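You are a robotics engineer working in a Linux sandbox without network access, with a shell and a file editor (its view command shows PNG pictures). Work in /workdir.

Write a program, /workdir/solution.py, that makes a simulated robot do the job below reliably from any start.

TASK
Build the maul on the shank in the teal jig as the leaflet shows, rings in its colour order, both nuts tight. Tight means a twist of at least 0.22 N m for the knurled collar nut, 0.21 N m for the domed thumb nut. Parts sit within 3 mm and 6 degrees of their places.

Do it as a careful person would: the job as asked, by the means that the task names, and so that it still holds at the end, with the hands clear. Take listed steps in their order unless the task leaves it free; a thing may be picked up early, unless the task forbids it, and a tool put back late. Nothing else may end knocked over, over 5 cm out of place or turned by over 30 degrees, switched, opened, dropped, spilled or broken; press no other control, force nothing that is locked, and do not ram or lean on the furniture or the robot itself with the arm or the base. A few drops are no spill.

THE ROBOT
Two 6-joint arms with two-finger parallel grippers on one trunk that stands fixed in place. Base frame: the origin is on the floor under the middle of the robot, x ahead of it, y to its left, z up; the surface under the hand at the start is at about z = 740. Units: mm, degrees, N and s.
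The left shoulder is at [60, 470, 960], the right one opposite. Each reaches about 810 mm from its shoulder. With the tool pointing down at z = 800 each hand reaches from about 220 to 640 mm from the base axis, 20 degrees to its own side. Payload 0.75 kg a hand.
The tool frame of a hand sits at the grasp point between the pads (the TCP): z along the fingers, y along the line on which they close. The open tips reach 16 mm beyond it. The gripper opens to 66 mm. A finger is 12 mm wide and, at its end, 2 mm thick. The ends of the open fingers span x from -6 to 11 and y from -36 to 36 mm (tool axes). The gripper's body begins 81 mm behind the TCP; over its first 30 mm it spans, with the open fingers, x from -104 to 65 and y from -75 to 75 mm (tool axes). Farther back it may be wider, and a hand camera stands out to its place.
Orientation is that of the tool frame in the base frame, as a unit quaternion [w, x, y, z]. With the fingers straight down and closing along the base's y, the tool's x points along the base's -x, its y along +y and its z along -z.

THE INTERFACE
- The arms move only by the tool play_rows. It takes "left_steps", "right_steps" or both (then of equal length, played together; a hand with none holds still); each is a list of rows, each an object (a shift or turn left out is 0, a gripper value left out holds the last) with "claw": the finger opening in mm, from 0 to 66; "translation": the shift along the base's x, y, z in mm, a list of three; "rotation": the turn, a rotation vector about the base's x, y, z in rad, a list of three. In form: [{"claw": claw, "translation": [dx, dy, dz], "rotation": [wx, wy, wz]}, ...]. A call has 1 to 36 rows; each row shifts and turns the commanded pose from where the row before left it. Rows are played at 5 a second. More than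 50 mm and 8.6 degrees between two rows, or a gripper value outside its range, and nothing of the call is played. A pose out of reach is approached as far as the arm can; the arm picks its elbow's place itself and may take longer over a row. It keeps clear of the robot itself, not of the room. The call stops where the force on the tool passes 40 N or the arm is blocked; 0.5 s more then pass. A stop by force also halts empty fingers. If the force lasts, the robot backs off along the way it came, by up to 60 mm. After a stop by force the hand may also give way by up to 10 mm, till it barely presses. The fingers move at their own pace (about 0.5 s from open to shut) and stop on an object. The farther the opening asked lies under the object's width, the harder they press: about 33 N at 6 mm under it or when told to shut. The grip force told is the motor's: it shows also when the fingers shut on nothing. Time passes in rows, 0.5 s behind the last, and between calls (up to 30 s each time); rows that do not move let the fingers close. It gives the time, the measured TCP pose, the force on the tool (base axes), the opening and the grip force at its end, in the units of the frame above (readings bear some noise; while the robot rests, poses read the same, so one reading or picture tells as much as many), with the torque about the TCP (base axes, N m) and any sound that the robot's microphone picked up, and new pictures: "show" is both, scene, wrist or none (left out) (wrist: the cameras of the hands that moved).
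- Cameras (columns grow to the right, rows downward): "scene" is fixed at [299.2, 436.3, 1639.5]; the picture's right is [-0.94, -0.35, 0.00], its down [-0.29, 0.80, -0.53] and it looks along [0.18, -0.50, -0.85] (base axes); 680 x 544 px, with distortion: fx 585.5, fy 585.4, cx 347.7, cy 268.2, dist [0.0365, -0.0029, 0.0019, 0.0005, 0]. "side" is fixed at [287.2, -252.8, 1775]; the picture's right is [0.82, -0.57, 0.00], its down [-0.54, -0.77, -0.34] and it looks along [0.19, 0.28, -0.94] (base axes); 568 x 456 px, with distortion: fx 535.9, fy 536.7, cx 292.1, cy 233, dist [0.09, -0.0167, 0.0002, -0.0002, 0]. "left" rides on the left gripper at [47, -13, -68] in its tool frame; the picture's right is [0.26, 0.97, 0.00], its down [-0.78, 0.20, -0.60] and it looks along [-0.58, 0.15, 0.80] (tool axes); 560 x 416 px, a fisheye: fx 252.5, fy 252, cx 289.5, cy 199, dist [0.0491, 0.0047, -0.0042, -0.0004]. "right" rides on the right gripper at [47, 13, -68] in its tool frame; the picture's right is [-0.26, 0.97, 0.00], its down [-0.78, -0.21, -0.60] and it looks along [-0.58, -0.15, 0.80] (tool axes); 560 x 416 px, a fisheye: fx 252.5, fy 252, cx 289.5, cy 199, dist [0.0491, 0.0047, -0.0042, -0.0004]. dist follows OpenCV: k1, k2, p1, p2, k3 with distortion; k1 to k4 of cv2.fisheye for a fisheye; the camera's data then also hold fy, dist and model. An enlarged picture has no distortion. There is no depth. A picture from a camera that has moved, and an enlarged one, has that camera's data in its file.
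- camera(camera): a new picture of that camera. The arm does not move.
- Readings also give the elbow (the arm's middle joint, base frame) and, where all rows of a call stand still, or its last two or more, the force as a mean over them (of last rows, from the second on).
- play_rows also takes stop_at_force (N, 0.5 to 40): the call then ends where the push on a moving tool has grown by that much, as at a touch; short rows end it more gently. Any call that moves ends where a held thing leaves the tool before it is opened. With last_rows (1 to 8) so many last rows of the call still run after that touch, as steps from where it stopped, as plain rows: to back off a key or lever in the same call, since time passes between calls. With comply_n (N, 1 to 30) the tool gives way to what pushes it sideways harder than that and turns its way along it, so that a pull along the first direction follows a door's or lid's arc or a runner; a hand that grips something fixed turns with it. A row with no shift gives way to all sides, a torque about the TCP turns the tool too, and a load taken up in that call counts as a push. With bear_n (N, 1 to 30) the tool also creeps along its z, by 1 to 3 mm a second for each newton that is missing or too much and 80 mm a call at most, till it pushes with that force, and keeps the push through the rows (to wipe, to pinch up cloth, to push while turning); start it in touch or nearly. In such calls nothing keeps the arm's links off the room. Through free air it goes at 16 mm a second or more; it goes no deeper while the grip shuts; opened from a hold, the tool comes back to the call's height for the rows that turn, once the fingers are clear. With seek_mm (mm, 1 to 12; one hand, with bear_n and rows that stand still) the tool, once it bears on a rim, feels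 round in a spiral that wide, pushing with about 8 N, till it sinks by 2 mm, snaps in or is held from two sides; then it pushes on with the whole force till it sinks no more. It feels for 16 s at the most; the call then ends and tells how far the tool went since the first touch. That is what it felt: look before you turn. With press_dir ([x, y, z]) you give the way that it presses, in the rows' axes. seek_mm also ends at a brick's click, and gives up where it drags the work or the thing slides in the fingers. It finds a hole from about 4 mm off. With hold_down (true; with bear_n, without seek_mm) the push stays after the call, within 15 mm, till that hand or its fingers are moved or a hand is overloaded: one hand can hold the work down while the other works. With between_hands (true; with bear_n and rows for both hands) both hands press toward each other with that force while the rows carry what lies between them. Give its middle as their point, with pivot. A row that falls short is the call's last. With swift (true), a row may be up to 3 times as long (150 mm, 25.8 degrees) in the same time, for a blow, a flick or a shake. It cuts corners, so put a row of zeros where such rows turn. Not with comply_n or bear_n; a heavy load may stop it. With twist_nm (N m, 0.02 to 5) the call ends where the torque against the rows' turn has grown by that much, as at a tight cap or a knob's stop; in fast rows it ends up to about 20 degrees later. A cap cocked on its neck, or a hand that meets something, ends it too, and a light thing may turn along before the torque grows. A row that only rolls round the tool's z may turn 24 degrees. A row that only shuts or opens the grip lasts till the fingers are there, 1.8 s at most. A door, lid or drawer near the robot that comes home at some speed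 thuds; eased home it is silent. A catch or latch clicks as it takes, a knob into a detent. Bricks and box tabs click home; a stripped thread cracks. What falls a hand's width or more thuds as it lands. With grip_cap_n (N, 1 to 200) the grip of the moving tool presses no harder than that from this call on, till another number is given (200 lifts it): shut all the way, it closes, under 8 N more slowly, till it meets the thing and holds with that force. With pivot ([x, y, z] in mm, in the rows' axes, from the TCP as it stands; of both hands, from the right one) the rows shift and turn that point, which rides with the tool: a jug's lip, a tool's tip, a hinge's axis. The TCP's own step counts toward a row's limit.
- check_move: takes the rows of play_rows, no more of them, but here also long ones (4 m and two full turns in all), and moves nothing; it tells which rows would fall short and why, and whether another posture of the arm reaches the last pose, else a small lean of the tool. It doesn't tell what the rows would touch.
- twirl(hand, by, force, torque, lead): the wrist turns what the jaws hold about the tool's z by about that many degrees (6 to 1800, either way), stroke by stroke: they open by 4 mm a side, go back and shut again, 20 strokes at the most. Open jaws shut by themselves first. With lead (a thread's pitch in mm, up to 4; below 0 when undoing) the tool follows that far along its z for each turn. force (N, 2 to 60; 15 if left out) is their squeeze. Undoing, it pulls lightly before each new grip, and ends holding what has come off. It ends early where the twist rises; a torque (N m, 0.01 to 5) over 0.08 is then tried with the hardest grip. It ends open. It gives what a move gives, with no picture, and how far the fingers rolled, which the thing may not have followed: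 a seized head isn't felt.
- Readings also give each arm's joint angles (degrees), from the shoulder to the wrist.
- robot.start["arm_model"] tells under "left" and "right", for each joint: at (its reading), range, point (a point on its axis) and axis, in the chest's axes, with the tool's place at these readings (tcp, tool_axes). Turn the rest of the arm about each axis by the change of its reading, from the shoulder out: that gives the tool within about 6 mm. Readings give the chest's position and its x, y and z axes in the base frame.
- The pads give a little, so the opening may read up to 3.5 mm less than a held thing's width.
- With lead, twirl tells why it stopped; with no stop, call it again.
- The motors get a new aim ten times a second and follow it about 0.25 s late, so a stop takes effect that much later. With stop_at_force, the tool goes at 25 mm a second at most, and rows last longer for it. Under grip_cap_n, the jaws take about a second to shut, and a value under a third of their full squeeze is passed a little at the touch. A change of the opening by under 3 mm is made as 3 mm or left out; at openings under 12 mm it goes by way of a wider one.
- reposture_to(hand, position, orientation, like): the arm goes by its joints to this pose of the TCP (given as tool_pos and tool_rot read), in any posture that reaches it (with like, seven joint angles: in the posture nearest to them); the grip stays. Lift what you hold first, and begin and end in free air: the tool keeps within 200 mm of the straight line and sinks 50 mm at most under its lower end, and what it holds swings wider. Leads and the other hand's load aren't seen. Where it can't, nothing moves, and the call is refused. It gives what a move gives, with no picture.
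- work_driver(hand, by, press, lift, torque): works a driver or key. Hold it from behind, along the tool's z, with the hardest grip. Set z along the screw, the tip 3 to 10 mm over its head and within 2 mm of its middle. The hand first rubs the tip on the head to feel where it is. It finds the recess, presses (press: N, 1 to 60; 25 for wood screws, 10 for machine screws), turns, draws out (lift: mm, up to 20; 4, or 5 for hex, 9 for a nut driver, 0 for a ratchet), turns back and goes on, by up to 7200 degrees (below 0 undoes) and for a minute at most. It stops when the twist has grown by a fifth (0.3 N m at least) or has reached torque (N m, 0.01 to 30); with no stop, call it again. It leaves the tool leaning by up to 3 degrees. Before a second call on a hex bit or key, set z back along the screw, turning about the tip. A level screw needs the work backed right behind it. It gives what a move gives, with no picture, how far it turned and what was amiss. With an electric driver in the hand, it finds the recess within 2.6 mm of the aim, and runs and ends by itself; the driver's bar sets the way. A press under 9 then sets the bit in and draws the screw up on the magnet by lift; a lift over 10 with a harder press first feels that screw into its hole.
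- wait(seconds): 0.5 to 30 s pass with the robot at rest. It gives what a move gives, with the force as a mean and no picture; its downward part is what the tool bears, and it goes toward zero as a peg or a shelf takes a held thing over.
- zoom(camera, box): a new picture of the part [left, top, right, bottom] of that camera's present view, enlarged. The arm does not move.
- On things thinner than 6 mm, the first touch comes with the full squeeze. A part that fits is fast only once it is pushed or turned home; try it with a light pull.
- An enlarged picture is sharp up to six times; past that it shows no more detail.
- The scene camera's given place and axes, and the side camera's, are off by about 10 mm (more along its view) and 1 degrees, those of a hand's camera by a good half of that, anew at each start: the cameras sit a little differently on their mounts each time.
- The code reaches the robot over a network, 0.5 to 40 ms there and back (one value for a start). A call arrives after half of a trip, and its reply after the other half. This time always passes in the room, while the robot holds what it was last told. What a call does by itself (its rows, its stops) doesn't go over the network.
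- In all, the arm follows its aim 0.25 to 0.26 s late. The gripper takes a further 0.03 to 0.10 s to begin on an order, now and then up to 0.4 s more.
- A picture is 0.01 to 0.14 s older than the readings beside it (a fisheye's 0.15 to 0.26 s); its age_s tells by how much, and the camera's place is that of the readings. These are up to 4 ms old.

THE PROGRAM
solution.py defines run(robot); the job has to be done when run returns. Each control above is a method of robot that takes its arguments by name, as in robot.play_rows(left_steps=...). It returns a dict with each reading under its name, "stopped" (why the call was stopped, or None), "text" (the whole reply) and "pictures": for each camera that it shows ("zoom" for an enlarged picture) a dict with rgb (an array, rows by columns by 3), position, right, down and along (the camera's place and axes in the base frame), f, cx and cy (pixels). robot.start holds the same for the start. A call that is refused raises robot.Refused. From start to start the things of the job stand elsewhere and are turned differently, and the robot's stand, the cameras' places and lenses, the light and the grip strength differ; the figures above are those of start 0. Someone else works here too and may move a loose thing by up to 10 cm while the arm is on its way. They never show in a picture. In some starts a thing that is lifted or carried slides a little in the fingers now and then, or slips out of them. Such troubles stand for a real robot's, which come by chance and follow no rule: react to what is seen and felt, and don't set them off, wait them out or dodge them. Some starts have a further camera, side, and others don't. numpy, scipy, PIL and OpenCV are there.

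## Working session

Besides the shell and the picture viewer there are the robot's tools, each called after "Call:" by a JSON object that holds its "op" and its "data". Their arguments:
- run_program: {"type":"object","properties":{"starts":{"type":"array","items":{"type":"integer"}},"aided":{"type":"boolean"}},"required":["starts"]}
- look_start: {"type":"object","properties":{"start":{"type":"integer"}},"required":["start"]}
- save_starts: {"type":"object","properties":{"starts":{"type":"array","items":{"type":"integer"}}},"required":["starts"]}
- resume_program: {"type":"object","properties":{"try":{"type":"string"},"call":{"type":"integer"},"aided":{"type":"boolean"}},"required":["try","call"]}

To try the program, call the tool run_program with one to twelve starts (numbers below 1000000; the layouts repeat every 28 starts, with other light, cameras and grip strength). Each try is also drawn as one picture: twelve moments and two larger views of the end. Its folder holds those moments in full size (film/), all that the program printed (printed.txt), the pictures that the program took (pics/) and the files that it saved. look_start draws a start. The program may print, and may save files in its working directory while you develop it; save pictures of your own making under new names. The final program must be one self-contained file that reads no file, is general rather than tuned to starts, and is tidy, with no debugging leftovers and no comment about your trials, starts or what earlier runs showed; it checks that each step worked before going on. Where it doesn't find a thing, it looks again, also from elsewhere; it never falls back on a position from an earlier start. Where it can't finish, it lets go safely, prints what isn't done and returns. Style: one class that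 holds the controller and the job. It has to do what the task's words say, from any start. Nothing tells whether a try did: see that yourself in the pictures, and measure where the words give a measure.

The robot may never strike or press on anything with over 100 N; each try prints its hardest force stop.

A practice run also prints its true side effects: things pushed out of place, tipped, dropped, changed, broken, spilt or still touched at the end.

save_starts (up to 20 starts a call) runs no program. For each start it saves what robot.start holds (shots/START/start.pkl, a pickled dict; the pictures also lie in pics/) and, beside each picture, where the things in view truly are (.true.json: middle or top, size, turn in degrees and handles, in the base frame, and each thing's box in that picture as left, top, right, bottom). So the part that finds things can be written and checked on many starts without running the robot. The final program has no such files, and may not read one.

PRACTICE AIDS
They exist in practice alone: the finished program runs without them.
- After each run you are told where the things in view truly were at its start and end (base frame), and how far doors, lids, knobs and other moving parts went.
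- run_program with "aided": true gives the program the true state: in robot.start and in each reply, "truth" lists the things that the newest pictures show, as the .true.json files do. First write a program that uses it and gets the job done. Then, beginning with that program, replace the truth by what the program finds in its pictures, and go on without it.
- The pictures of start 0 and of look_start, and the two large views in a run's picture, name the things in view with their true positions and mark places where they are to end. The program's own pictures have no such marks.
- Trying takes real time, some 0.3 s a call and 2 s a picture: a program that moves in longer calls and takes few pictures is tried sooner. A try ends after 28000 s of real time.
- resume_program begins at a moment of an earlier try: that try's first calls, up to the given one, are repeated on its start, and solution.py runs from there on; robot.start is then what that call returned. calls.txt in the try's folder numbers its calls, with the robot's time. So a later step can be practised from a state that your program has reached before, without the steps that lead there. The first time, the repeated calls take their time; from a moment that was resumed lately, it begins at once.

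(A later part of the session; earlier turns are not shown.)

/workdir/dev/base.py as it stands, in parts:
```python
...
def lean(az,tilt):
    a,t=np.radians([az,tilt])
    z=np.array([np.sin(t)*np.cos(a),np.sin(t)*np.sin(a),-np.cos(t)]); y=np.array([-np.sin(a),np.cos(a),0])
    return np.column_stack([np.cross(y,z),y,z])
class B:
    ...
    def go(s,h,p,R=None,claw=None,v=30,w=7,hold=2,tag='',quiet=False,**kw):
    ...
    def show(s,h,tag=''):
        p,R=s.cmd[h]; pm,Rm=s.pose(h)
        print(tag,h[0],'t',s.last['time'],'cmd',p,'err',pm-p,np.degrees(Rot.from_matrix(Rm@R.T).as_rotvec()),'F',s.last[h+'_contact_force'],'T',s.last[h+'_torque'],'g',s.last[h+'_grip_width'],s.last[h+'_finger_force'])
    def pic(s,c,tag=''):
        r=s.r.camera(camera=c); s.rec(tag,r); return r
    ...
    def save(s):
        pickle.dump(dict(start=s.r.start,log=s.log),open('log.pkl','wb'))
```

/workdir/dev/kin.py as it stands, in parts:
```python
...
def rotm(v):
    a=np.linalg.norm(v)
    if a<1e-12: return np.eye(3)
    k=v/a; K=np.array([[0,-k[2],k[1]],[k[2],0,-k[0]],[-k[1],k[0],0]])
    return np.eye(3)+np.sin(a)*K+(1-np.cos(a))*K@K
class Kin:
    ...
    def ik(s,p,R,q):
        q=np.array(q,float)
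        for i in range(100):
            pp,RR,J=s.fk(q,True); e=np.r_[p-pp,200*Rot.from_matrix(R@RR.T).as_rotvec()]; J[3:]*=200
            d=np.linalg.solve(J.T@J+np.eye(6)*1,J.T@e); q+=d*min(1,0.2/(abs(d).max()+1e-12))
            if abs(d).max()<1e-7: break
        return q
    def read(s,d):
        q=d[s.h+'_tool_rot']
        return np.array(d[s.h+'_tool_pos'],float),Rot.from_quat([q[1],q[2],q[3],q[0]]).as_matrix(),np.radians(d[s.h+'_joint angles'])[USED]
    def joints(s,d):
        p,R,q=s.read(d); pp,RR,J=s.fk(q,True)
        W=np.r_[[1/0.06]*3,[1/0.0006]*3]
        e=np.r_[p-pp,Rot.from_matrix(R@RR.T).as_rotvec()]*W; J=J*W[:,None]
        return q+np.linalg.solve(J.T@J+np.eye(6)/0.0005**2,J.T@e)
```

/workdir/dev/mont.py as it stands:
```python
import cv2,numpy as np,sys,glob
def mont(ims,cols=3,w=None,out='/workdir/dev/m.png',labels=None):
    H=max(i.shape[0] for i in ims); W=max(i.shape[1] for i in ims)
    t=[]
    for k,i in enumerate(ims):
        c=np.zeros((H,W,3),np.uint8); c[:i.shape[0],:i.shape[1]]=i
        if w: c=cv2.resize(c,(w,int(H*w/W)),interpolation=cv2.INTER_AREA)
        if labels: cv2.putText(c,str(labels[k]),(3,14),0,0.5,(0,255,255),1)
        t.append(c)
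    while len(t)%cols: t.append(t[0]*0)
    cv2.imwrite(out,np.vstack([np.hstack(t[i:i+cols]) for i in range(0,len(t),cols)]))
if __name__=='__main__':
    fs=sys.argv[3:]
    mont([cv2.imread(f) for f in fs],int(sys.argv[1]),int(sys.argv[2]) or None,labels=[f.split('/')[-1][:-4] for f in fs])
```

View /workdir/dev/m.png

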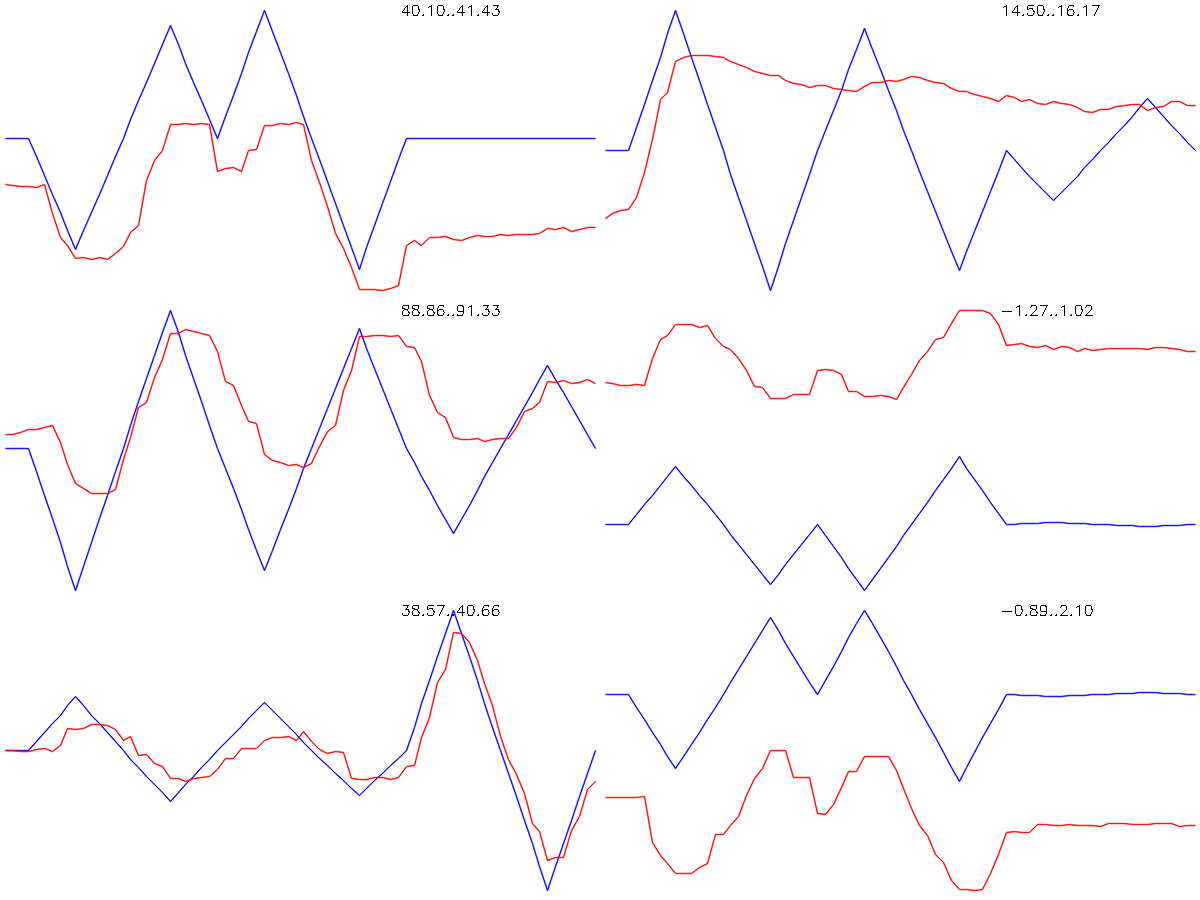

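```bash
cd /workdir; cat > dev/a2.py <<'E'
import pickle,sys; sys.path.insert(0,'dev')
from kin import *
from mont import mont
import cv2
np.set_printoptions(precision=3,suppress=True,linewidth=200)
ims=[]
for s in range(8):
    st=pickle.load(open(f'shots/{s}/start.pkl','rb'))
    for h in('left','right'):
        p,R,q=Kin(st,h).read(st); c=st['pictures'][h]
        print(s,h[0],(R.T@(c['position']-p)).round(1),R.T@c['along'],R.T@c['right'],c['f'],c['cx'],c['cy'],c.get('model'),c['rgb'].shape)
        if s<6: ims.append(c['rgb'][...,::-1])
mont(ims,4,w=480)
E
python3 dev/a2.py
cat > dev/e2.py <<'E'
def quat(R):
    q=Rot.from_matrix(R).as_quat(); return [q[3],q[0],q[1],q[2]]
def run(robot):
    b=B(robot); t0=time.time()
    print(robot.check_move(left_steps=[dict(translation=[0,0,0])])['text'])
    print(robot.check_move(left_steps=[dict(translation=[400,0,0])])['text'])
    for h,p,R in(('left',[400,220,1000],lean(-30,15)),('right',[400,-300,1000],lean(25,15))):
        b.last=robot.reposture_to(hand=h,position=p,orientation=quat(R),like=b.last[h+'_joint angles']); b.cmd[h]=(np.array(p,float),R); b.show(h,'rep')
    rg=np.random.default_rng(0)
    for i in range(22):
        az=rg.uniform(-60,10); t=rg.uniform(0,45); z=rg.uniform(800,960); d=rg.uniform(20,120)
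        p=np.array([530-d*np.cos(np.radians(az)),165-d*np.sin(np.radians(az)),z])+[rg.uniform(-30,30),rg.uniform(-30,30),0]
        b.go('left',p,lean(az,t),quiet=True,tag='L'); b.pic('left','L')
    b.go('left',[400,220,1000],lean(-30,15))
    b.go('left',[350,450,1000],lean(0,15))
    b.go('right',[380,-100,1020],lean(45,15))
    for i in range(16):
        az=rg.uniform(20,80); t=rg.uniform(20,45); z=rg.uniform(800,960)
        p=np.array([390,20,z])+[rg.uniform(-30,20),rg.uniform(-20,30),0]
        b.go('right',p,lean(az,t),quiet=True,tag='R'); b.pic('right','R')
    print(time.time()-t0)
    b.save()
E
cat dev/base.py dev/e2.py > solution.py
```

```text
0 l [ 47.6 -13.4 -67.9] [-0.576  0.152  0.803] [ 0.255  0.967 -0.   ] 252.5 289.5 199.0 fisheye (416, 560, 3)
0 r [ 47.7  12.9 -67.3] [-0.576 -0.153  0.803] [-0.255  0.967  0.001] 252.5 289.5 199.0 fisheye (416, 560, 3)
1 l [ 47. -13. -68.] [-0.576  0.153  0.803] [ 0.256  0.967 -0.   ] 252.5 289.5 199.0 fisheye (416, 560, 3)
1 r [ 47.5  12.6 -67.4] [-0.576 -0.154  0.803] [-0.257  0.967  0.002] 252.5 289.5 199.0 fisheye (416, 560, 3)
2 l [ 48.5 -13.2 -67.7] [-0.577  0.155  0.802] [ 0.257  0.966 -0.001] 252.5 289.5 199.0 fisheye (416, 560, 3)
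2 r [ 47.9  13.  -67.6] [-0.577 -0.153  0.803] [-0.257  0.966 -0.   ] 252.5 289.5 199.0 fisheye (416, 560, 3)
3 l [ 48.2 -13.5 -67.3] [-0.577  0.152  0.802] [0.256 0.967 0.001] 252.5 289.5 199.0 fisheye (416, 560, 3)
3 r [ 48.   12.7 -67.6] [-0.578 -0.154  0.802] [-0.256  0.967  0.001] 252.5 289.5 199.0 fisheye (416, 560, 3)
4 l [ 49.1 -13.  -67.2] [-0.577  0.155  0.802] [ 0.256  0.967 -0.002] 252.5 289.5 199.0 fisheye (416, 560, 3)
4 r [ 47.5  13.  -67.7] [-0.578 -0.152  0.802] [-0.255  0.967 -0.001] 252.5 289.5 199.0 fisheye (416, 560, 3)
5 l [ 48.1 -12.7 -67.9] [-0.576  0.154  0.803] [ 0.256  0.967 -0.001] 252.5 289.5 199.0 fisheye (416, 560, 3)
5 r [ 47.4  13.1 -67.5] [-0.576 -0.153  0.803] [-0.256  0.967 -0.   ] 252.5 289.5 199.0 fisheye (416, 560, 3)
6 l [ 48.1 -12.5 -68.1] [-0.578  0.152  0.802] [0.256 0.967 0.001] 252.5 289.5 199.0 fisheye (416, 560, 3)
6 r [ 47.1  12.9 -67.4] [-0.577 -0.154  0.802] [-0.257  0.966  0.001] 252.5 289.5 199.0 fisheye (416, 560, 3)
7 l [ 48.  -12.5 -68.2] [-0.576  0.153  0.803] [ 0.256  0.967 -0.001] 252.5 289.5 199.0 fisheye (416, 560, 3)
7 r [ 47.6  12.9 -67.7] [-0.575 -0.153  0.804] [-0.256  0.967  0.001] 252.5 289.5 199.0 fisheye (416, 560, 3)
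```

View /workdir/dev/m.png

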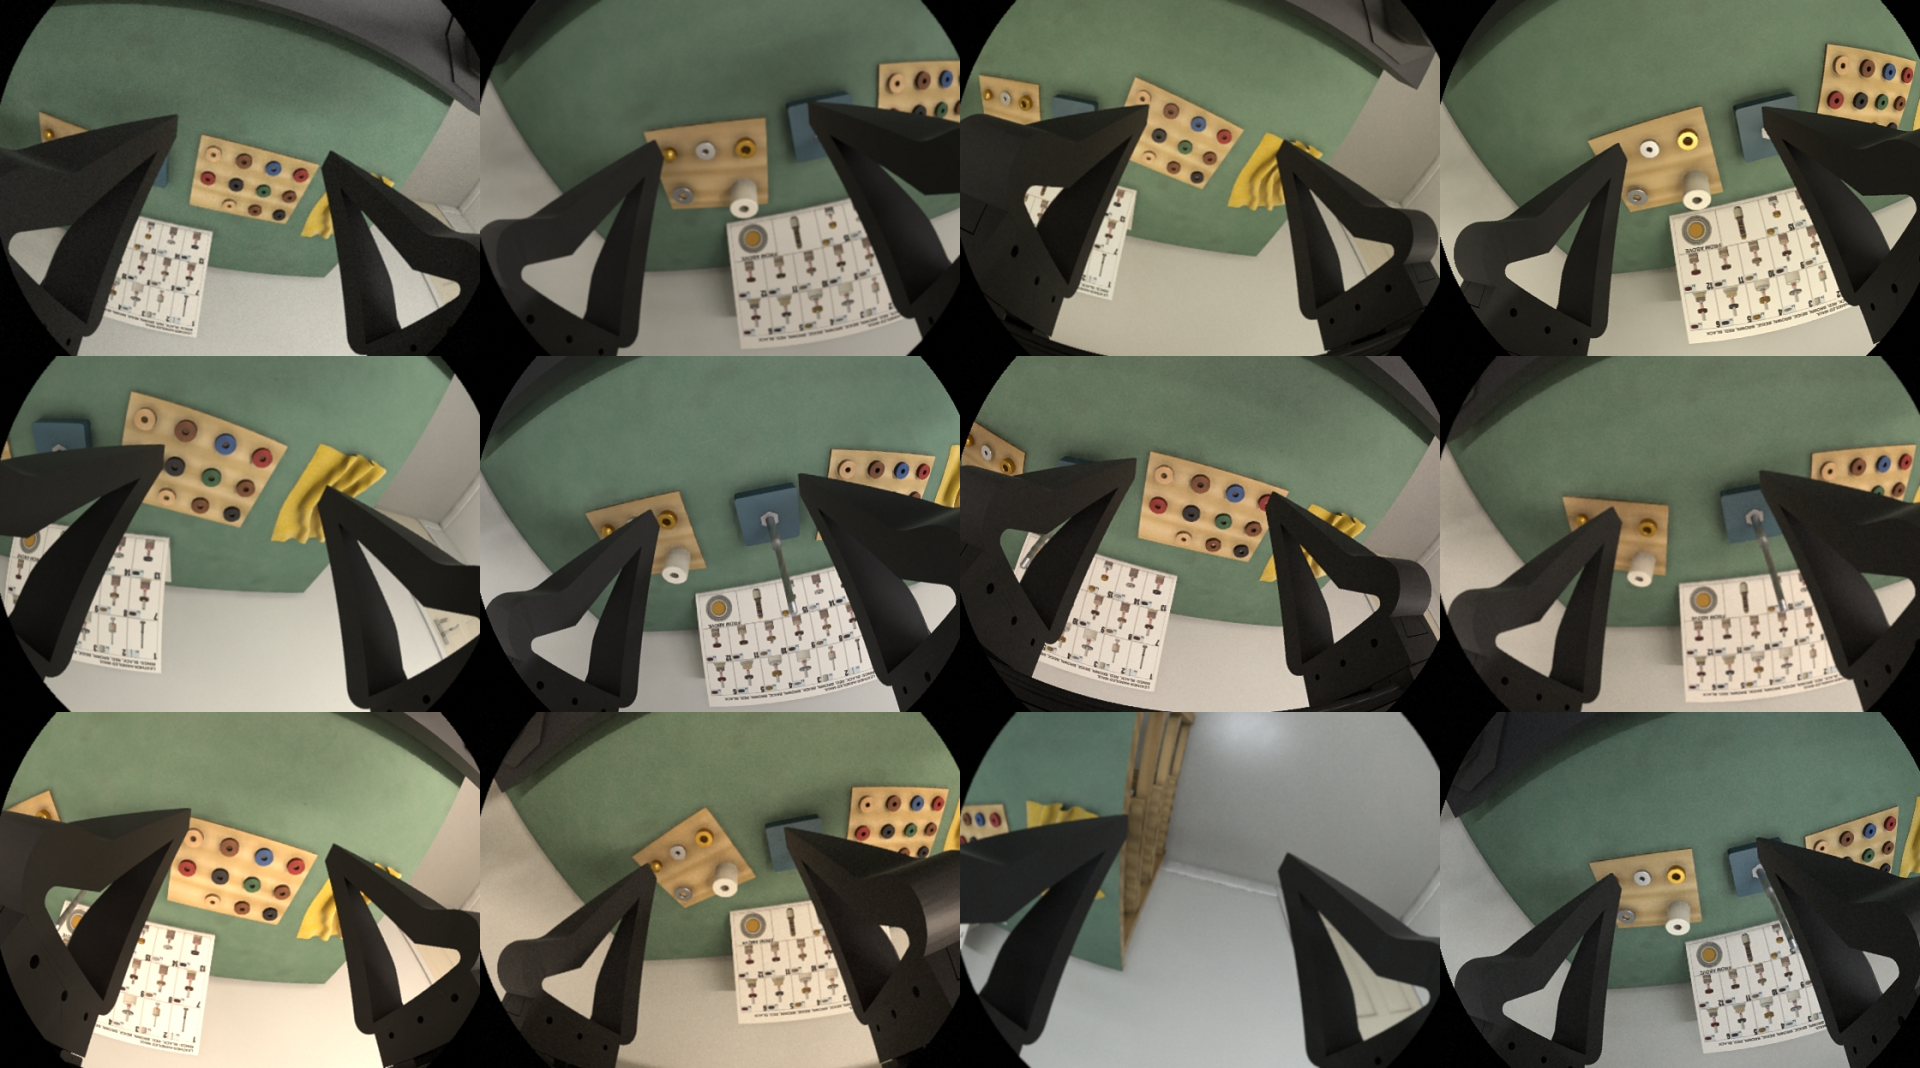

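Call:
{"op": "run_program", "data": {"starts": [0,1], "aided": true}}

```text
start 0: the program ran to its end; ended at 81 s after 83 calls; force stops 0; side effects: none; picture: runs/005_start0/film.png
truly, at the start (base frame, mm): maul head middle [616.0, -247.0, 776.0], turned 80.0 degrees; steel head washer middle [594.0, -373.0, 757.0], turned 80.0 degrees; black leather ring middle [528.0, 132.0, 751.0], turned 88.0 degrees; red leather ring middle [468.0, 265.0, 751.0], turned 88.0 degrees; brown leather ring middle [597.0, 194.0, 751.0], turned 88.0 degrees; beige leather ring middle [460.0, 70.0, 751.0], turned 88.0 degrees; brown leather ring middle [534.0, 262.0, 751.0], turned 88.0 degrees; beige leather ring middle [594.0, 130.0, 751.0], turned 88.0 degrees; brown leather ring middle [462.0, 135.0, 751.0], turned 88.0 degrees; red leather ring middle [525.0, 67.0, 751.0], turned 88.0 degrees; black leather ring middle [600.0, 259.0, 751.0], turned 88.0 degrees; pommel ring middle [507.0, -289.0, 750.0], turned 80.0 degrees; knurled collar nut middle [519.0, -218.0, 754.0], turned 80.0 degrees; domed thumb nut middle [495.0, -358.0, 756.0], turned 80.0 degrees; maul shank middle [515.0, -80.0, 856.0], turned -90.0 degrees; maul jig middle [515.0, -80.0, 752.0], turned -90.0 degrees
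truly, at the end (base frame, mm): maul head middle [616.0, -247.0, 776.0], turned 80.0 degrees; steel head washer middle [594.0, -373.0, 757.0], turned 80.0 degrees; black leather ring middle [528.0, 132.0, 751.0], turned 88.0 degrees; red leather ring middle [468.0, 265.0, 751.0], turned 88.0 degrees; brown leather ring middle [597.0, 194.0, 751.0], turned 88.0 degrees; beige leather ring middle [460.0, 70.0, 751.0], turned 88.0 degrees; brown leather ring middle [534.0, 262.0, 751.0], turned 88.0 degrees; beige leather ring middle [594.0, 130.0, 751.0], turned 88.0 degrees; brown leather ring middle [462.0, 135.0, 751.0], turned 88.0 degrees; red leather ring middle [525.0, 67.0, 751.0], turned 88.0 degrees; black leather ring middle [600.0, 259.0, 751.0], turned 88.0 degrees; pommel ring middle [507.0, -289.0, 750.0], turned 80.0 degrees; knurled collar nut middle [519.0, -218.0, 754.0], turned 80.0 degrees; domed thumb nut middle [495.0, -358.0, 756.0], turned 80.0 degrees; maul shank middle [515.0, -80.0, 856.0], turned -90.0 degrees; maul jig middle [515.0, -80.0, 752.0], turned -90.0 degrees
every row is in reach
left hand would fall short: row 1 (row 1: joint 5 at its end (1 is at the shoulder); short by 246.0 mm and 0.0 degrees; no clear posture reaches the last pose from here)
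rep l t 1.4 cmd [ 400.  220. 1000.] err [ -0.1   0.1 -11. ] [0.95 1.42 0.01] F [5.9, -4.7, 1.4] T [0.11, 0.08, -0.02] g 65.9 0.1
rep r t 2.7 cmd [ 400. -300. 1000.] err [-0.5  1.3 -8.1] [-0.59  1.58 -0.21] F [5.1, 3.2, 1.0] T [-0.01, 0.09, 0.01] g 65.9 0.1
 l t 44.8 cmd [ 400.  220. 1000.] err [30.5 28.2 17.2] [-10.98   7.16 -23.22] F [-0.7, -0.9, -2.8] T [-0.02, -0.19, 0.07] g 65.9 0.1
 l t 47.4 cmd [ 350.  450. 1000.] err [35.  29.1 28.2] [-12.62  -0.7  -23.7 ] F [5.2, 0.6, 1.2] T [0.09, -0.11, 0.07] g 65.9 0.1
 r t 49.7 cmd [ 380. -100. 1020.] err [-1.9 -1.9 -8.3] [-0.74  0.66 -0.25] F [-4.3, -5.3, -3.3] T [0.08, -0.09, -0.02] g 65.9 0.1
66.17797112464905

start 1: the program ran to its end; ended at 81 s after 83 calls; force stops 0; side effects: none; picture: runs/005_start1/film.png
truly, at the start (base frame, mm): maul head middle [594.0, -238.0, 776.0], turned 89.0 degrees; steel head washer middle [592.0, -366.0, 757.0], turned 89.0 degrees; black leather ring middle [504.0, 126.0, 751.0], turned 78.0 degrees; red leather ring middle [466.0, 267.0, 751.0], turned 78.0 degrees; brown leather ring middle [582.0, 177.0, 751.0], turned 78.0 degrees; beige leather ring middle [426.0, 76.0, 751.0], turned 78.0 degrees; brown leather ring middle [530.0, 254.0, 751.0], turned 78.0 degrees; beige leather ring middle [569.0, 113.0, 751.0], turned 78.0 degrees; brown leather ring middle [439.0, 140.0, 751.0], turned 78.0 degrees; red leather ring middle [491.0, 63.0, 751.0], turned 78.0 degrees; black leather ring middle [595.0, 240.0, 751.0], turned 78.0 degrees; pommel ring middle [493.0, -296.0, 750.0], turned 89.0 degrees; knurled collar nut middle [494.0, -224.0, 754.0], turned 89.0 degrees; domed thumb nut middle [492.0, -366.0, 756.0], turned 89.0 degrees;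 maul shank middle [515.0, -80.0, 856.0], turned -90.0 degrees; maul jig middle [515.0, -80.0, 752.0], turned -90.0 degrees
truly, at the end (base frame, mm): maul head middle [594.0, -238.0, 776.0], turned 89.0 degrees; steel head washer middle [592.0, -366.0, 757.0], turned 89.0 degrees; black leather ring middle [504.0, 126.0, 751.0], turned 78.0 degrees; red leather ring middle [466.0, 267.0, 751.0], turned 78.0 degrees; brown leather ring middle [582.0, 177.0, 751.0], turned 78.0 degrees; beige leather ring middle [426.0, 76.0, 751.0], turned 78.0 degrees; brown leather ring middle [530.0, 254.0, 751.0], turned 78.0 degrees; beige leather ring middle [569.0, 113.0, 751.0], turned 78.0 degrees; brown leather ring middle [439.0, 140.0, 751.0], turned 78.0 degrees; red leather ring middle [491.0, 63.0, 751.0], turned 78.0 degrees; black leather ring middle [595.0, 240.0, 751.0], turned 78.0 degrees; pommel ring middle [493.0, -296.0, 750.0], turned 89.0 degrees; knurled collar nut middle [494.0, -224.0, 754.0], turned 89.0 degrees; domed thumb nut middle [492.0, -366.0, 756.0], turned 89.0 degrees; maul shank middle [515.0, -80.0, 856.0], turned -90.0 degrees; maul jig middle [515.0, -80.0, 752.0], turned -90.0 degrees
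every row is in reach
left hand would fall short: row 1 (row 1: the arm is stretched; short by 249.0 mm and 0.0 degrees; no clear posture reaches the last pose from here)
rep l t 1.5 cmd [ 400.  220. 1000.] err [ -0.4  -0.9 -11.5] [0.77 1.37 0.36] F [5.0, -4.1, 0.3] T [0.05, 0.14, 0.02] g 66.0 0.1
rep r t 2.7 cmd [ 400. -300. 1000.] err [ 0.   1.  -8.6] [-0.65  1.8  -0.1 ] F [5.2, 2.7, 0.5] T [-0.07, 0.15, -0.03] g 66.0 0.2
 l t 44.7 cmd [ 400.  220. 1000.] err [31.7 27.4 18.1] [-10.52   7.17 -23.03] F [0.1, 0.0, -2.6] T [0.02, -0.15, 0.04] g 66.0 0.0
 l t 47.2 cmd [ 350.  450. 1000.] err [34.7 28.2 28.8] [-12.55  -0.45 -23.33] F [5.4, 1.1, 0.6] T [0.03, -0.11, 0.06] g 66.0 0.1
 r t 49.5 cmd [ 380. -100. 1020.] err [-2.5 -2.  -8.9] [-1.    0.67 -0.16] F [-4.5, -6.1, -2.6] T [0.18, -0.09, 0.01] g 66.0 0.1
66.61322069168091
```

```bash
cd /workdir; cat > dev/a3.py <<'E'
import pickle,sys; sys.path.insert(0,'dev')
from kin import *
np.set_printoptions(precision=2,suppress=True,linewidth=200)
D=pickle.load(open('runs/005_start0/log.pkl','rb'))
K={h:Kin(D['start'],h) for h in('left','right')}
for d in D['log']:
    if 'time' not in d or not d['tag']: continue
    h='left' if d['tag']=='L' else 'right'; k=K[h]
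    p,R,q=k.read(d)
    qq=k.joints(d); qc=k.ik(*d['cmd'][h],q)
    print(d['tag'],d['time'],np.degrees(qq).round(0),(p-d['cmd'][h][0]).round(1),np.degrees(qq-qc),[k for k in d if not k.startswith(('left_','right_','chest','time','tag','cmd','stopped','pictures','truth','left j','right j'))])
E
python3 dev/a3.py; sed -n 5,9p runs/005_start0/calls.txt | cut -c1-300
```

```text
L 5.2 [32. 41. 79. -5. 49. 19.] [-5.4  2.6 -7.6] [ 0.09  0.36  0.79 -0.07  0.08 -0.04] []
L 7.1 [ 44.  18. 109. -31.  28.  50.] [ -2.    1.8 -15.1] [-0.09  1.78 -0.07  0.68  0.08 -0.82] []
L 9.3 [34. 42. 55. -1. 83. 34.] [-1.6  3.3 -7.9] [-0.12  0.55  0.53 -0.2   0.17 -0.4 ] []
L 11.6 [ 30.  37.  90.   5.  36. -12.] [ -4.3   2.3 -14.2] [ 0.09  1.54 -0.07 -0.34  0.3   0.35] []
L 13.8 [38. 12. 98. -8. 56. 25.] [ -0.1  -0.  -14.4] [ 0.08  1.79  0.08 -0.22 -0.15  0.13] []
L 15.7 [ 41.  28. 101. -14.  38.  40.] [-4.1  5.5 -7. ] [-0.12  0.35  0.8  -0.13  0.18  0.27] []
L 17.6 [ 37.  14. 105. -19.  25.  26.] [ -1.1   1.5 -16.6] [ 0.09  1.78 -0.   -0.64  0.52  0.74] []
L 19.4 [ 39.  17. 109.  -9.  40.  26.] [ 1.   0.8 -1.6] [-0.08  0.2   0.08 -0.36 -0.32 -0.19] []
L 21.5 [ 27.  23.  94.  30.  34. -48.] [-5.   2.9 -8.7] [ 0.    0.08  1.26  0.01 -0.25 -0.11] []
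L 23.7 [36. 24. 95.  0. 55. -1.] [-1.   2.1 -4.1] [-0.11  0.27  0.39 -0.05 -0.19 -0.38] []
L 25.2 [33. 29. 99. -1. 44.  2.] [-2.   0.6 -3.1] [ 0.15  0.25  0.23 -0.27 -0.03  0.21] []
L 27.4 [ 24.  26. 109.  65.  17. -81.] [ -4.1   1.6 -15.5] [-0.06  1.59  0.13 -0.26  0.3   0.05] []
L 29.0 [ 29.  18. 118.  23.   3. -23.] [  0.7   1.9 -17.2] [ -1.13   2.4   -0.48  37.33   0.02 -39.1 ] ['left hand out of reach, approached as far as the arm can']
L 29.9 [ 30.  17. 118.  10.   4. -10.] [ 18.7  52.8 -59.2] [-12.72  -5.01  29.88  28.36 -52.79 -67.19] ['left hand out of reach, approached as far as the arm can']
L 30.7 [ 30.  17. 118.  11.   4. -12.] [ 71.7 -10.3 -50.1] [ -4.91  15.4   -6.07  16.02 -17.06 -19.77] ['left hand out of reach, approached as far as the arm can']
L 31.4 [ 30.  17. 118.  11.   3. -12.] [31.1 41.9 64. ] [ -19.62  -14.55    7.91   88.    -32.25 -131.08] ['left hand out of reach, approached as far as the arm can']
L 32.2 [ 30.  17. 118.  12.   3. -13.] [ 21.3  -1.7 -76. ] [  5.99  11.01   1.03 -36.93 -20.67  52.78] ['left hand out of reach, approached as far as the arm can']
L 33.1 [ 30.  17. 118.  10.   3. -10.] [30.7 29.7 23.4] [ -15.72   -5.37    3.02   82.8   -24.46 -114.62] ['left hand out of reach, approached as far as the arm can']
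L 35.9 [ 19.  40.  63.  36.  69. -74.] [29.8 28.2 25.4] [ -9.57  10.81 -23.46  10.51  31.32 -28.67] []
L 38.4 [28. 30. 69. 11. 57. -7.] [30.3 29.4  7.6] [-11.7   -0.62   0.12  25.46  -3.26 -44.2 ] []
L 40.4 [ 22.  20.  82.  23.  68. -44.] [34.1 27.8 19.2] [-13.28   6.56 -12.47  22.77  15.93 -42.33] []
L 42.5 [27. 33. 85. 16. 48. -2.] [27.6 31.2 26.6] [-11.36  -4.97   5.05  23.91  -6.31 -46.18] []
R 52.2 [ 55.  38.  82.  15.  29. -24.] [-3.1 -5.8 -9.1] [-0.01  0.23  0.96 -0.52  0.25  0.5 ] []
R 53.7 [56. 35. 92.  5. 11. -6.] [ -1.4  -4.8 -21.5] [-0.19  1.98  0.01  0.7   0.38 -0.74] []
R 55.5 [ 51.  38.  75.  11.  46. -26.] [-3.9 -3.8 -8.7] [ 0.01  0.32  0.89  0.24  0.08 -0.1 ] []
R 57.0 [ 56.  29.  81.  10.  43. -19.] [ -1.7  -1.5 -19.9] [ 0.07  1.92  0.05 -0.08  0.22 -0.15] []
R 59.4 [ 64.  44.  73. -35.  40.  62.] [-1.8 -6.1 -9. ] [-0.1   0.19  1.12  0.01 -0.02  0.09] []
R 60.7 [ 65.  43.  88. -58.  28.  85.] [ -1.9  -7.1 -20.4] [-0.09  1.89  0.24  0.02  0.14  0.29] []
R 62.4 [ 59.  26.  95. -22.  19.  28.] [ -2.3  -1.  -19.1] [0.16 1.8  0.12 0.01 0.07 0.07] []
R 64.2 [ 55.  34.  86.  30.  23. -41.] [-4.5 -3.2 -9.2] [ 0.15  0.28  0.97  0.26 -0.06 -0.27] []
R 66.3 [58. 38. 61. -9. 59. 22.] [-1.1 -4.7 -9.8] [-0.22  0.04  1.5   0.25 -0.43 -0.29] []
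R 68.7 [ 48.  31.  86.  39.  32. -58.] [ -3.4  -0.9 -20.3] [ 0.19  1.84  0.22 -0.01  0.02 -0.07] []
R 71.2 [ 65.  30.  84. -32.  41.  56.] [-2.4 -4.8 -9.3] [-0.13  0.19  1.09  0.54 -0.21 -0.3 ] []
R 73.5 [ 54.  32.  85.  20.  34. -34.] [-4.7 -3.1 -8.4] [ 0.19  0.21  0.99  0.1  -0.05 -0.13] []
R 75.3 [55. 32. 70. -2. 59.  5.] [ -1.6  -5.1 -22. ] [-0.21  1.41  1.27  0.18 -0.19 -0.02] []
R 77.0 [ 54.  28.  97.  34.  16. -42.] [ -3.5  -0.4 -14.8] [ 0.29  1.46 -0.15 -1.19  0.34  1.16] []
R 78.6 [57. 41. 65.  2. 50. -4.] [ -2.4  -4.7 -10.5] [-0.18  0.23  1.32  0.51 -0.31 -0.3 ] []
R 80.7 [ 65.  34.  77. -27.  49.  55.] [ -1.1  -2.7 -21.2] [-0.09  1.87  0.41  0.15 -0.31  0.21] []
5 5.2 s play_rows
6 5.2 s camera
7 7.1 s play_rows
8 7.2 s camera
9 9.3 s play_rows
```

```bash
cd /workdir; cat > dev/vis.py <<'E'
import numpy as np, cv2
from types import SimpleNamespace as NS
from kin import rotm, Rot
def mkview(pic):
    rgb=pic['rgb']; lab=cv2.cvtColor(cv2.GaussianBlur(rgb.astype(np.float32)/255,(0,0),0.7),cv2.COLOR_RGB2Lab)
    R=Rot.from_matrix(np.column_stack([pic['right'],pic['down'],pic['along']])).as_matrix()
    return NS(rgb=rgb,lab=lab,p=np.array(pic['position'],float),R=R,f=np.array([pic['f'],pic.get('fy',pic['f'])]),c=np.array([pic['cx'],pic['cy']]),model=pic.get('model'),k=pic.get('dist'))
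def pix(v,c):
    if v.model=='fisheye':
        r=np.hypot(c[...,0],c[...,1])+1e-9; t=np.arctan2(r,c[...,2]); t2=np.minimum(t*t,2.2); k=v.k
        xy=c[...,:2]*(t*(1+t2*(k[0]+t2*(k[1]+t2*(k[2]+t2*k[3]))))/r)[...,None]
    else:
        xy=c[...,:2]/np.maximum(c[...,2:],1e-3)
        if v.model:
            k=v.k; x,y=xy[...,0],xy[...,1]; r2=np.minimum(x*x+y*y,1.5); g=1+r2*(k[0]+r2*(k[1]+r2*k[4]))
            xy=np.stack([x*g+2*k[2]*x*y+k[3]*(r2+2*x*x),y*g+k[2]*(r2+2*y*y)+2*k[3]*x*y],-1)
    return xy*v.f+v.c
def proj(v,P): return pix(v,(np.asarray(P,float)-v.p)@v.R)
def rays(v,uv):
    xy=(np.asarray(uv,float)-v.c)/v.f
    if v.model=='fisheye':
        d=np.linalg.norm(xy,axis=-1)+1e-9; t=d.copy(); k=v.k
        for i in range(12): t2=t*t; t=d/(1+t2*(k[0]+t2*(k[1]+t2*(k[2]+t2*k[3]))))
        c=np.concatenate([xy*(np.sin(t)/d)[...,None],np.cos(t)[...,None]],-1)
    else:
        c=np.concatenate([xy,np.ones_like(xy[...,:1])],-1)
        for i in range(8): c[...,:2]+=(uv-pix(v,c))/v.f
        c/=np.linalg.norm(c,axis=-1,keepdims=True)
    return c@v.R.T
def sample(img,uv):
    uv=np.asarray(uv,np.float32); s=uv.shape[:-1]; u=uv.reshape(s[0],-1,2)
    return cv2.remap(img,u[...,0],u[...,1],cv2.INTER_LINEAR,borderMode=cv2.BORDER_REPLICATE).reshape(s+img.shape[2:])
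def outline(eye,foot,r,h,rb,n=48):
    a=np.linspace(0,2*np.pi,n,endpoint=False); u=np.c_[np.cos(a),np.sin(a),0*a]; t=np.c_[-np.sin(a),np.cos(a),0*a]
    e=eye-foot; face=u@e>r; Z=np.array([0,0,h])
    P=[foot+r*u[face],foot+Z+r*u[~face],foot+Z+rb*u[::2]]; T=[t[face],t[~face],t[::2]]
    return np.vstack(P),np.vstack(T),np.r_[[0]*face.sum(),[1]*(~face).sum(),[2]*(n//2)]
def edges(v,uv,nrm,w):
    s=np.arange(-w-1,w+1.01,0.5); pr=sample(v.lab,uv[:,None]+s[None,:,None]*nrm[:,None])
    g=np.linalg.norm(pr[:,2:]-pr[:,:-2],axis=2); s=s[1:-1]
    i=np.clip(np.argmax(g*np.exp(-0.5*(s/w)**2),1),1,len(s)-2); k=np.arange(len(uv))
    a,b,c=g[k,i-1],g[k,i],g[k,i+1]
    return s[i]+0.5*np.clip(0.5*(a-c)/np.minimum(a-2*b+c,-1e-6),-1,1),b
def normals(v,P,T):
    uv=proj(v,P); d=proj(v,P+0.1*T)-uv; d/=np.linalg.norm(d,axis=1)[:,None]+1e-12
    return uv,np.c_[d[:,1],-d[:,0]]
E
cat > dev/a4.py <<'E'
import pickle,sys,json,copy; sys.path.insert(0,'dev')
from kin import *; from vis import *; from mont import mont
from scipy.optimize import least_squares
np.set_printoptions(precision=2,suppress=True,linewidth=200)
run=sys.argv[1]
D=pickle.load(open(f'runs/{run}/log.pkl','rb'))
K={h:Kin(D['start'],h) for h in('left','right')}
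C={}
for d in D['log']:
    for t in d.get('truth',[]):
        if t['name'].endswith('leather ring'): C[tuple(np.round(np.array(t['centre'])/1))]=t
C=np.array(list(C)); print(C.shape, D['log'][1]['truth'][0])
yaw=np.radians(t['yaw']) if 0 else None
# regular grid refinement
c0=C[:,:2].mean(0); ya=np.radians([t for t in D['start']['truth'] if 'leather ring' in t['name']][0]['yaw']-90)
M=np.array([[np.cos(ya),-np.sin(ya)],[np.sin(ya),np.cos(ya)]]); ij=np.round((C[:,:2]-C[0,:2])@M/[66,65])
f=lambda x:(ij*x[3:5])@np.array([[np.cos(x[2]),np.sin(x[2])],[-np.sin(x[2]),np.cos(x[2])]])+x[:2]
x=least_squares(lambda x:(f(x)-C[:,:2]).ravel(),[*C[0,:2],ya,66,65]).x; print(x,abs(f(x)-C[:,:2]).max())
G=np.unique(np.c_[f(x),[746]*len(C)].round(3),axis=0)
out=[];ims=[]
mask={}
for h in K:
    st=np.array([d['pictures'][h]['rgb'].max(2) for d in D['log'] if h in d.get('pictures',{})])
    mask[h]=cv2.dilate((np.percentile(st,85,axis=0)<75).astype(np.uint8),np.ones((11,11)))
for d in D['log']:
    if 'time' in d: continue
    h='left' if d['tag']=='L' else 'right'; v=mkview(d['pictures'][h]); p0,R0=v.p.copy(),v.R.copy()
    T=[t for t in d['truth'] if t['name'].endswith('leather ring') and 'box' in t]
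    if not T:
        import glob
        continue
    T=[t for t in T if t['box'][0]>1 and t['box'][1]>1 and t['box'][2]<558]
    if len(T)<4: continue
    def setp(x): v.p=p0+x[:3]; v.R=rotm(x[3:])@R0
    P=np.array([t['centre'] for t in T]); uv=np.array([[(t['box'][0]+t['box'][2])/2,(t['box'][1]+t['box'][3])/2] for t in T])
    def r1(x): setp(x); return (proj(v,P)-uv).ravel()
    x=least_squares(r1,np.zeros(6),x_scale=[1,1,1,.01,.01,.01]).x; setp(x)
    for w in (4,3,2,1.5):
        O=[outline(v.p,g,17,10,5.6) for g in G]; P,Tn,kind=[np.concatenate([o[i] for o in O]) for i in range(3)]
        uv,n=normals(v,P,Tn); ok=(sample(mask[h],uv)==0)&(uv>5).all(1)&(uv<[555,411]).all(1)
        P,uv,n,kind=P[ok],uv[ok],n[ok],kind[ok]; s,g=edges(v,uv,n,w); e=uv+n*s[:,None]; wt=np.minimum(g/8,1)
        def r2(x): setp(x); return ((proj(v,P)-e)*n).sum(1)*wt
        o=least_squares(r2,x,x_scale=[1,1,1,.01,.01,.01],loss='cauchy',f_scale=0.5); x=o.x; setp(x)
    pt,Rt,_=K[h].read(d)
    print(h[0],x[:3],np.degrees(x[3:]),len(P),np.median(abs(o.fun)).round(2),[np.median(s[kind==k]).round(2) for k in range(3)],(Rt.T@(p0-pt)))
    out.append(dict(h=h,q=K[h].joints(d),p=v.p,R=v.R,p0=p0,R0=R0,qc=K[h].ik(*d['cmd'][h],K[h].joints(d))))
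    im=cv2.resize(v.rgb[...,::-1],None,fx=2,fy=2)
    for u in proj(v,P): cv2.circle(im,tuple(np.round(u*2+0.5).astype(int)),1,(255,255,0),-1)
    ims.append(im[:500,100:1100])
mont(ims[:3]+ims[-1:],2)
pickle.dump((D['start'],out),open(f'dev/cal_{run}.pkl','wb'))
E
python3 dev/a4.py 005_start0 | sed 's/np.float64//g'
```

```text
(11, 3) {'name': 'maul head', 'centre': [616.0, -247.0, 776.0], 'size': [52.0, 52.0, 60.0], 'yaw': 80.0, 'tilt': 0, 'foot_top_z': [746.0, 806.0]}
[528.18 132.14  -0.04  65.97  65.  ] 0.7482943570737461Traceback (most recent call last):
  File "/workdir/dev/a4.py", line 50, in <module>
    mont(ims[:3]+ims[-1:],2)
    ~~~~^^^^^^^^^^^^^^^^^^^^
  File "/workdir/dev/mont.py", line 3, in mont
    H=max(i.shape[0] for i in ims); W=max(i.shape[1] for i in ims)
ValueError: max() iterable argument is empty
```

```bash
cd /workdir; python3 - <<'E'
s=open('dev/a4.py').read()
a=s.index("    T=[t for t in d['truth']"); b=s.index("    for w in (4,3,2,1.5)")
s=s[:a]+'''    def setp(x): v.p=p0+x[:3]; v.R=rotm(x[3:])@R0
    wood=cv2.GaussianBlur(np.clip((v.lab[...,0]-40)/12,0,1)*np.clip((v.lab[...,2]-12)/10,0,1),(0,0),2)
    an=np.linspace(0,6.28,12,endpoint=False); U=np.c_[np.cos(an),np.sin(an),0*an]
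    Pin=(Gd[:,None]+U*13+[0,0,5]); Pout=(Gd[:,None]+U*24+[0,0,3])
    def sc(x):
        setp(x); a,b=proj(v,Pin),proj(v,Pout); ok=(sample(mask[h],a)==0)&(sample(mask[h],b)==0)&(b>0).all(2)
        return ((sample(wood,b)-sample(wood,a))*ok).sum()
    rg=np.random.default_rng(0); sg=np.array([8,8,10,.03,.03,.03]); mu=prev.get(h,np.zeros(6))
    X=mu+rg.normal(size=(1500,6))*sg
    for it in range(8):
        S=np.array([sc(x) for x in X]); X=X[np.argsort(-S)[:15]]; x=X[0]
        X=np.vstack([X,np.repeat(X,15,0)+rg.normal(size=(225,6))*sg*0.5*0.75**it])
    setp(x)
'''+s[b:]
s=s.replace("out=[];ims=[]","out=[];ims=[];prev={};Gd=np.array([g for g in G if not any('beige' in t['name'] and np.linalg.norm(np.array(t['centre'])-g)<9 for t in D['start']['truth'])])").replace("    pt,Rt,_=","    prev[h]=x; pt,Rt,_=").replace("(4,3,2,1.5)","(6,4,3,2,1.5)")
open('dev/a4.py','w').write(s)
E
python3 dev/a4.py 005_start1 | sed 's/np.float64//g' | cut -c1-90 | awk 'NR%2==0';python3 dev/a4.py 005_start0 | sed 's/np.float64//g'
```

```text
[504.06 126.38  -0.2   66.06  64.98] 0.4825023643566624
l [-3.16 -6.42  9.09] [-0.95  0.23  2.71] 716 0.51 [(0.7), (0.39), (0.51)] [ 47.06 -12.31 
l [-4.53 -5.7   8.29] [-0.18  0.22  2.59] 464 0.49 [(0.99), (0.24), (0.58)] [ 47.02 -12.35
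l [-1.76 -7.19  8.79] [-0.1  -0.16  2.68] 649 0.46 [(0.81), (0.32), (0.46)] [ 47.43 -12.49
l [-2.49 -7.7   8.73] [ 0.12 -0.21  2.73] 680 0.48 [(0.64), (0.4), (0.52)] [ 46.89 -12.62 
l [-2.1  -6.48  9.18] [0.12 0.02 2.65] 555 0.44 [(0.49), (0.44), (0.41)] [ 47.4  -12.33 -6
l [-7.27 -3.65  7.51] [-1.37  0.7   1.9 ] 549 0.46 [(0.99), (0.3), (0.46)] [ 46.85 -12.31 
l [-7.26 -5.31  7.3 ] [-1.38  0.64  2.17] 521 0.51 [(0.86), (0.37), (0.47)] [ 46.82 -12.1 
l [-7.96 -5.2   7.1 ] [-1.25  0.43  2.32] 512 0.49 [(0.79), (0.36), (0.5)] [ 47.1  -12.36 
l [-8.   -5.19  7.2 ] [-1.1   0.23  2.  ] 514 0.5 [(0.78), (0.36), (0.47)] [ 47.27 -12.22 
l [-13.56  -3.5    5.56] [-0.66 -1.53  2.8 ] 216 0.18 [(0.37), (0.12), (0.06)] [ 47.13 -12
l [-2.11 -4.65  9.54] [0.01 0.38 2.53] 509 0.36 [(0.82), (0.11), (0.4)] [ 47.17 -12.58 -67
r [-3.12 -0.94  6.95] [ 2.76  0.98 -1.78] 767 0.41 [(0.46), (0.39), (0.23)] [ 47.95  12.37
r [-2.83  0.7   6.32] [ 2.45  1.05 -2.06] 725 0.4 [(0.51), (0.29), (0.44)] [ 47.72  12.37 
r [-9.34 -0.97  5.56] [ 2.73  1.81 -0.75] 462 0.36 [(0.19), (0.43), (0.2)] [ 48.06  12.36 
r [-1.01 -1.58  6.56] [ 2.07  0.99 -2.22] 763 0.41 [(0.52), (0.33), (0.37)] [ 48.15  12.53
r [-0.85 -1.79  6.65] [ 1.66  0.98 -2.52] 792 0.4 [(0.53), (0.27), (0.4)] [ 47.94  12.71 -
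r [-1.5  -0.29  6.09] [ 2.2   1.06 -2.21] 681 0.4 [(0.51), (0.31), (0.38)] [ 47.85  12.72 
r [-1.69 -2.4   7.03] [ 1.96  0.81 -2.42] 792 0.37 [(0.5), (0.33), (0.33)] [ 48.    12.73 
r [-6.11  1.25  5.09] [ 3.22  0.72 -1.23] 643 0.42 [(0.51), (0.38), (0.42)] [ 47.93  12.24
(11, 3) {'name': 'maul head', 'centre': [616.0, -247.0, 776.0], 'size': [52.0, 52.0, 60.0], 'yaw': 80.0, 'tilt': 0, 'foot_top_z': [746.0, 806.0]}
[528.18 132.14  -0.04  65.97  65.  ] 0.7482943570737461
l [ 2.88 -0.11 -3.15] [-0.83  0.45 -0.24] 506 0.47 [(1.0), (0.16), (0.6)] [ 47.65 -12.94 -67.99]
l [ 2.79 -0.67 -2.05] [-0.44  0.77 -0.15] 773 0.48 [(0.66), (0.42), (0.5)] [ 47.45 -13.15 -68.13]
l [ 2.4   0.37 -3.75] [-1.27  0.32 -0.52] 754 0.24 [(0.5), (0.11), (0.28)] [ 47.77 -13.21 -67.9 ]
l [ 2.86 -1.33 -2.05] [-0.34  0.1   0.25] 552 0.49 [(1.0), (0.22), (0.57)] [ 47.76 -13.24 -67.64]
l [ 2.49 -2.54 -2.64] [-0.43  0.55 -0.26] 776 0.4 [(0.51), (0.31), (0.46)] [ 47.7  -13.32 -68.01]
l [ 2.52  0.36 -3.16] [-0.72  0.58 -0.1 ] 616 0.47 [(0.91), (0.39), (0.44)] [ 47.38 -12.88 -68.04]
l [ 3.12 -0.71 -0.86] [-0.44  0.27 -0.19] 447 0.33 [(0.77), (0.14), (0.41)] [ 47.36 -13.48 -68.01]
l [ 2.1  -1.61 -2.97] [-0.38  0.38  0.04] 641 0.5 [(0.64), (0.43), (0.53)] [ 47.63 -13.07 -67.97]
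l [ 3.38 -1.86  0.05] [ 0.03 -0.26  0.6 ] 325 0.24 [(0.96), (0.09), (0.34)] [ 47.22 -12.94 -67.66]
l [ 1.93 -1.07 -3.37] [-0.8   0.54  0.04] 627 0.48 [(0.65), (0.32), (0.47)] [ 47.21 -13.41 -68.18]
l [ 1.93 -1.59 -3.35] [-0.39  0.18  0.23] 476 0.5 [(1.0), (0.29), (0.45)] [ 47.51 -13.2  -68.25]
l [ 2.72  0.92 -0.44] [ 1.02 -0.27  1.12] 618 0.48 [(0.96), (0.24), (0.49)] [ 46.96 -13.32 -67.82]
l [ 3.39 -0.21  0.24] [ 0.17 -0.29  1.25] 609 0.5 [(0.8), (0.34), (0.5)] [ 47.4  -13.42 -67.74]
l [ 3.42 -1.    0.1 ] [ 0.02 -0.23  1.06] 619 0.49 [(0.91), (0.29), (0.49)] [ 47.13 -13.11 -67.85]
l [ 3.17 -0.82 -0.18] [ 0.14 -0.11  1.21] 623 0.51 [(0.89), (0.35), (0.5)] [ 47.51 -13.3  -67.76]
l [ 2.68  0.03 -0.11] [ 0.4  -0.06  0.86] 600 0.48 [(0.9), (0.3), (0.47)] [ 47.33 -13.3  -68.02]
l [ 3.2  -0.64  0.2 ] [ 0.36 -0.41  0.88] 595 0.49 [(0.81), (0.32), (0.49)] [ 47.29 -12.97 -67.99]
l [ 3.06 -0.96 -0.  ] [ 0.37 -0.46  0.85] 592 0.51 [(0.82), (0.34), (0.52)] [ 47.29 -13.01 -68.2 ]
l [-3.78 -2.54  0.26] [-0.54 -1.64  0.71] 282 0.35 [(0.46), (0.24), (0.57)] [ 46.94 -13.12 -67.62]
l [ 4.09 -2.57 -1.14] [-0.62  0.1  -0.16] 271 0.27 [(0.43), (0.12), (0.34)] [ 47.33 -12.85 -67.84]
l [-0.09 -4.26 -1.83] [-0.51 -0.66  0.07] 698 0.27 [(0.46), (0.15), (0.32)] [ 47.14 -13.   -67.73]
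l [ 3.5  -1.04 -2.52] [-0.71 -0.22  0.15] 643 0.37 [(0.89), (0.13), (0.42)] [ 47.61 -13.51 -67.83]
r [0.21 6.53 4.57] [-1.41  1.69 -1.6 ] 630 0.49 [(0.48), (0.68), (0.25)] [ 47.95  12.98 -67.2 ]
r [0.88 6.51 5.85] [-1.    2.31 -1.47] 735 0.53 [(0.43), (1.0), (0.24)] [ 47.63  12.65 -67.81]
r [1.58 6.12 3.93] [-1.76  1.27 -2.06] 735 0.54 [(0.67), (0.62), (0.4)] [ 47.36  12.87 -67.68]
r [0.43 6.3  4.35] [-1.62  1.01 -1.9 ] 692 0.49 [(0.8), (0.47), (0.46)] [ 47.69  12.69 -67.56]
r [5.43 4.07 3.97] [-0.06  0.36 -2.57] 459 0.41 [(0.36), (0.67), (0.29)] [ 47.84  12.43 -67.58]
r [6.31 5.52 4.35] [ 0.36  0.55 -2.45] 454 0.54 [(0.2), (0.81), (0.24)] [ 47.81  12.97 -67.44]
r [3.91 4.52 7.03] [-0.56  1.71 -1.87] 786 0.55 [(0.64), (0.56), (0.39)] [ 47.73  12.71 -67.93]
r [0.3  6.78 5.11] [-1.11  2.28 -1.13] 685 0.51 [(0.69), (0.51), (0.42)] [ 47.9   13.07 -67.72]
r [4.15 4.32 2.52] [-0.92  0.45 -2.72] 635 0.56 [(0.79), (0.48), (0.59)] [ 47.89  13.01 -67.99]
r [1.79 6.88 6.3 ] [-1.39  2.56 -0.74] 733 0.55 [(0.48), (0.65), (0.55)] [ 47.77  12.88 -67.52]
r [4.9  4.03 7.29] [-0.06  0.79 -2.77] 662 0.51 [(0.66), (0.48), (0.51)] [ 48.04  13.07 -67.61]
r [0.59 6.46 6.22] [-1.66  1.9  -1.59] 614 0.53 [(0.52), (0.68), (0.5)] [ 47.61  12.75 -67.44]
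r [4.29 5.1  4.33] [-1.29  1.02 -2.76] 756 0.57 [(0.85), (0.44), (0.57)] [ 47.73  12.92 -67.28]
r [0.23 6.54 6.96] [-0.98  2.43 -0.86] 743 0.5 [(0.49), (0.7), (0.36)] [ 47.66  12.99 -67.56]
r [2.67 5.37 3.15] [-1.37  0.91 -2.25] 737 0.53 [(0.75), (0.55), (0.5)] [ 47.66  13.2  -67.42]
r [5.68 2.66 5.38] [-0.19  0.55 -2.54] 543 0.52 [(0.52), (0.57), (0.51)] [ 47.65  12.85 -67.43]
```

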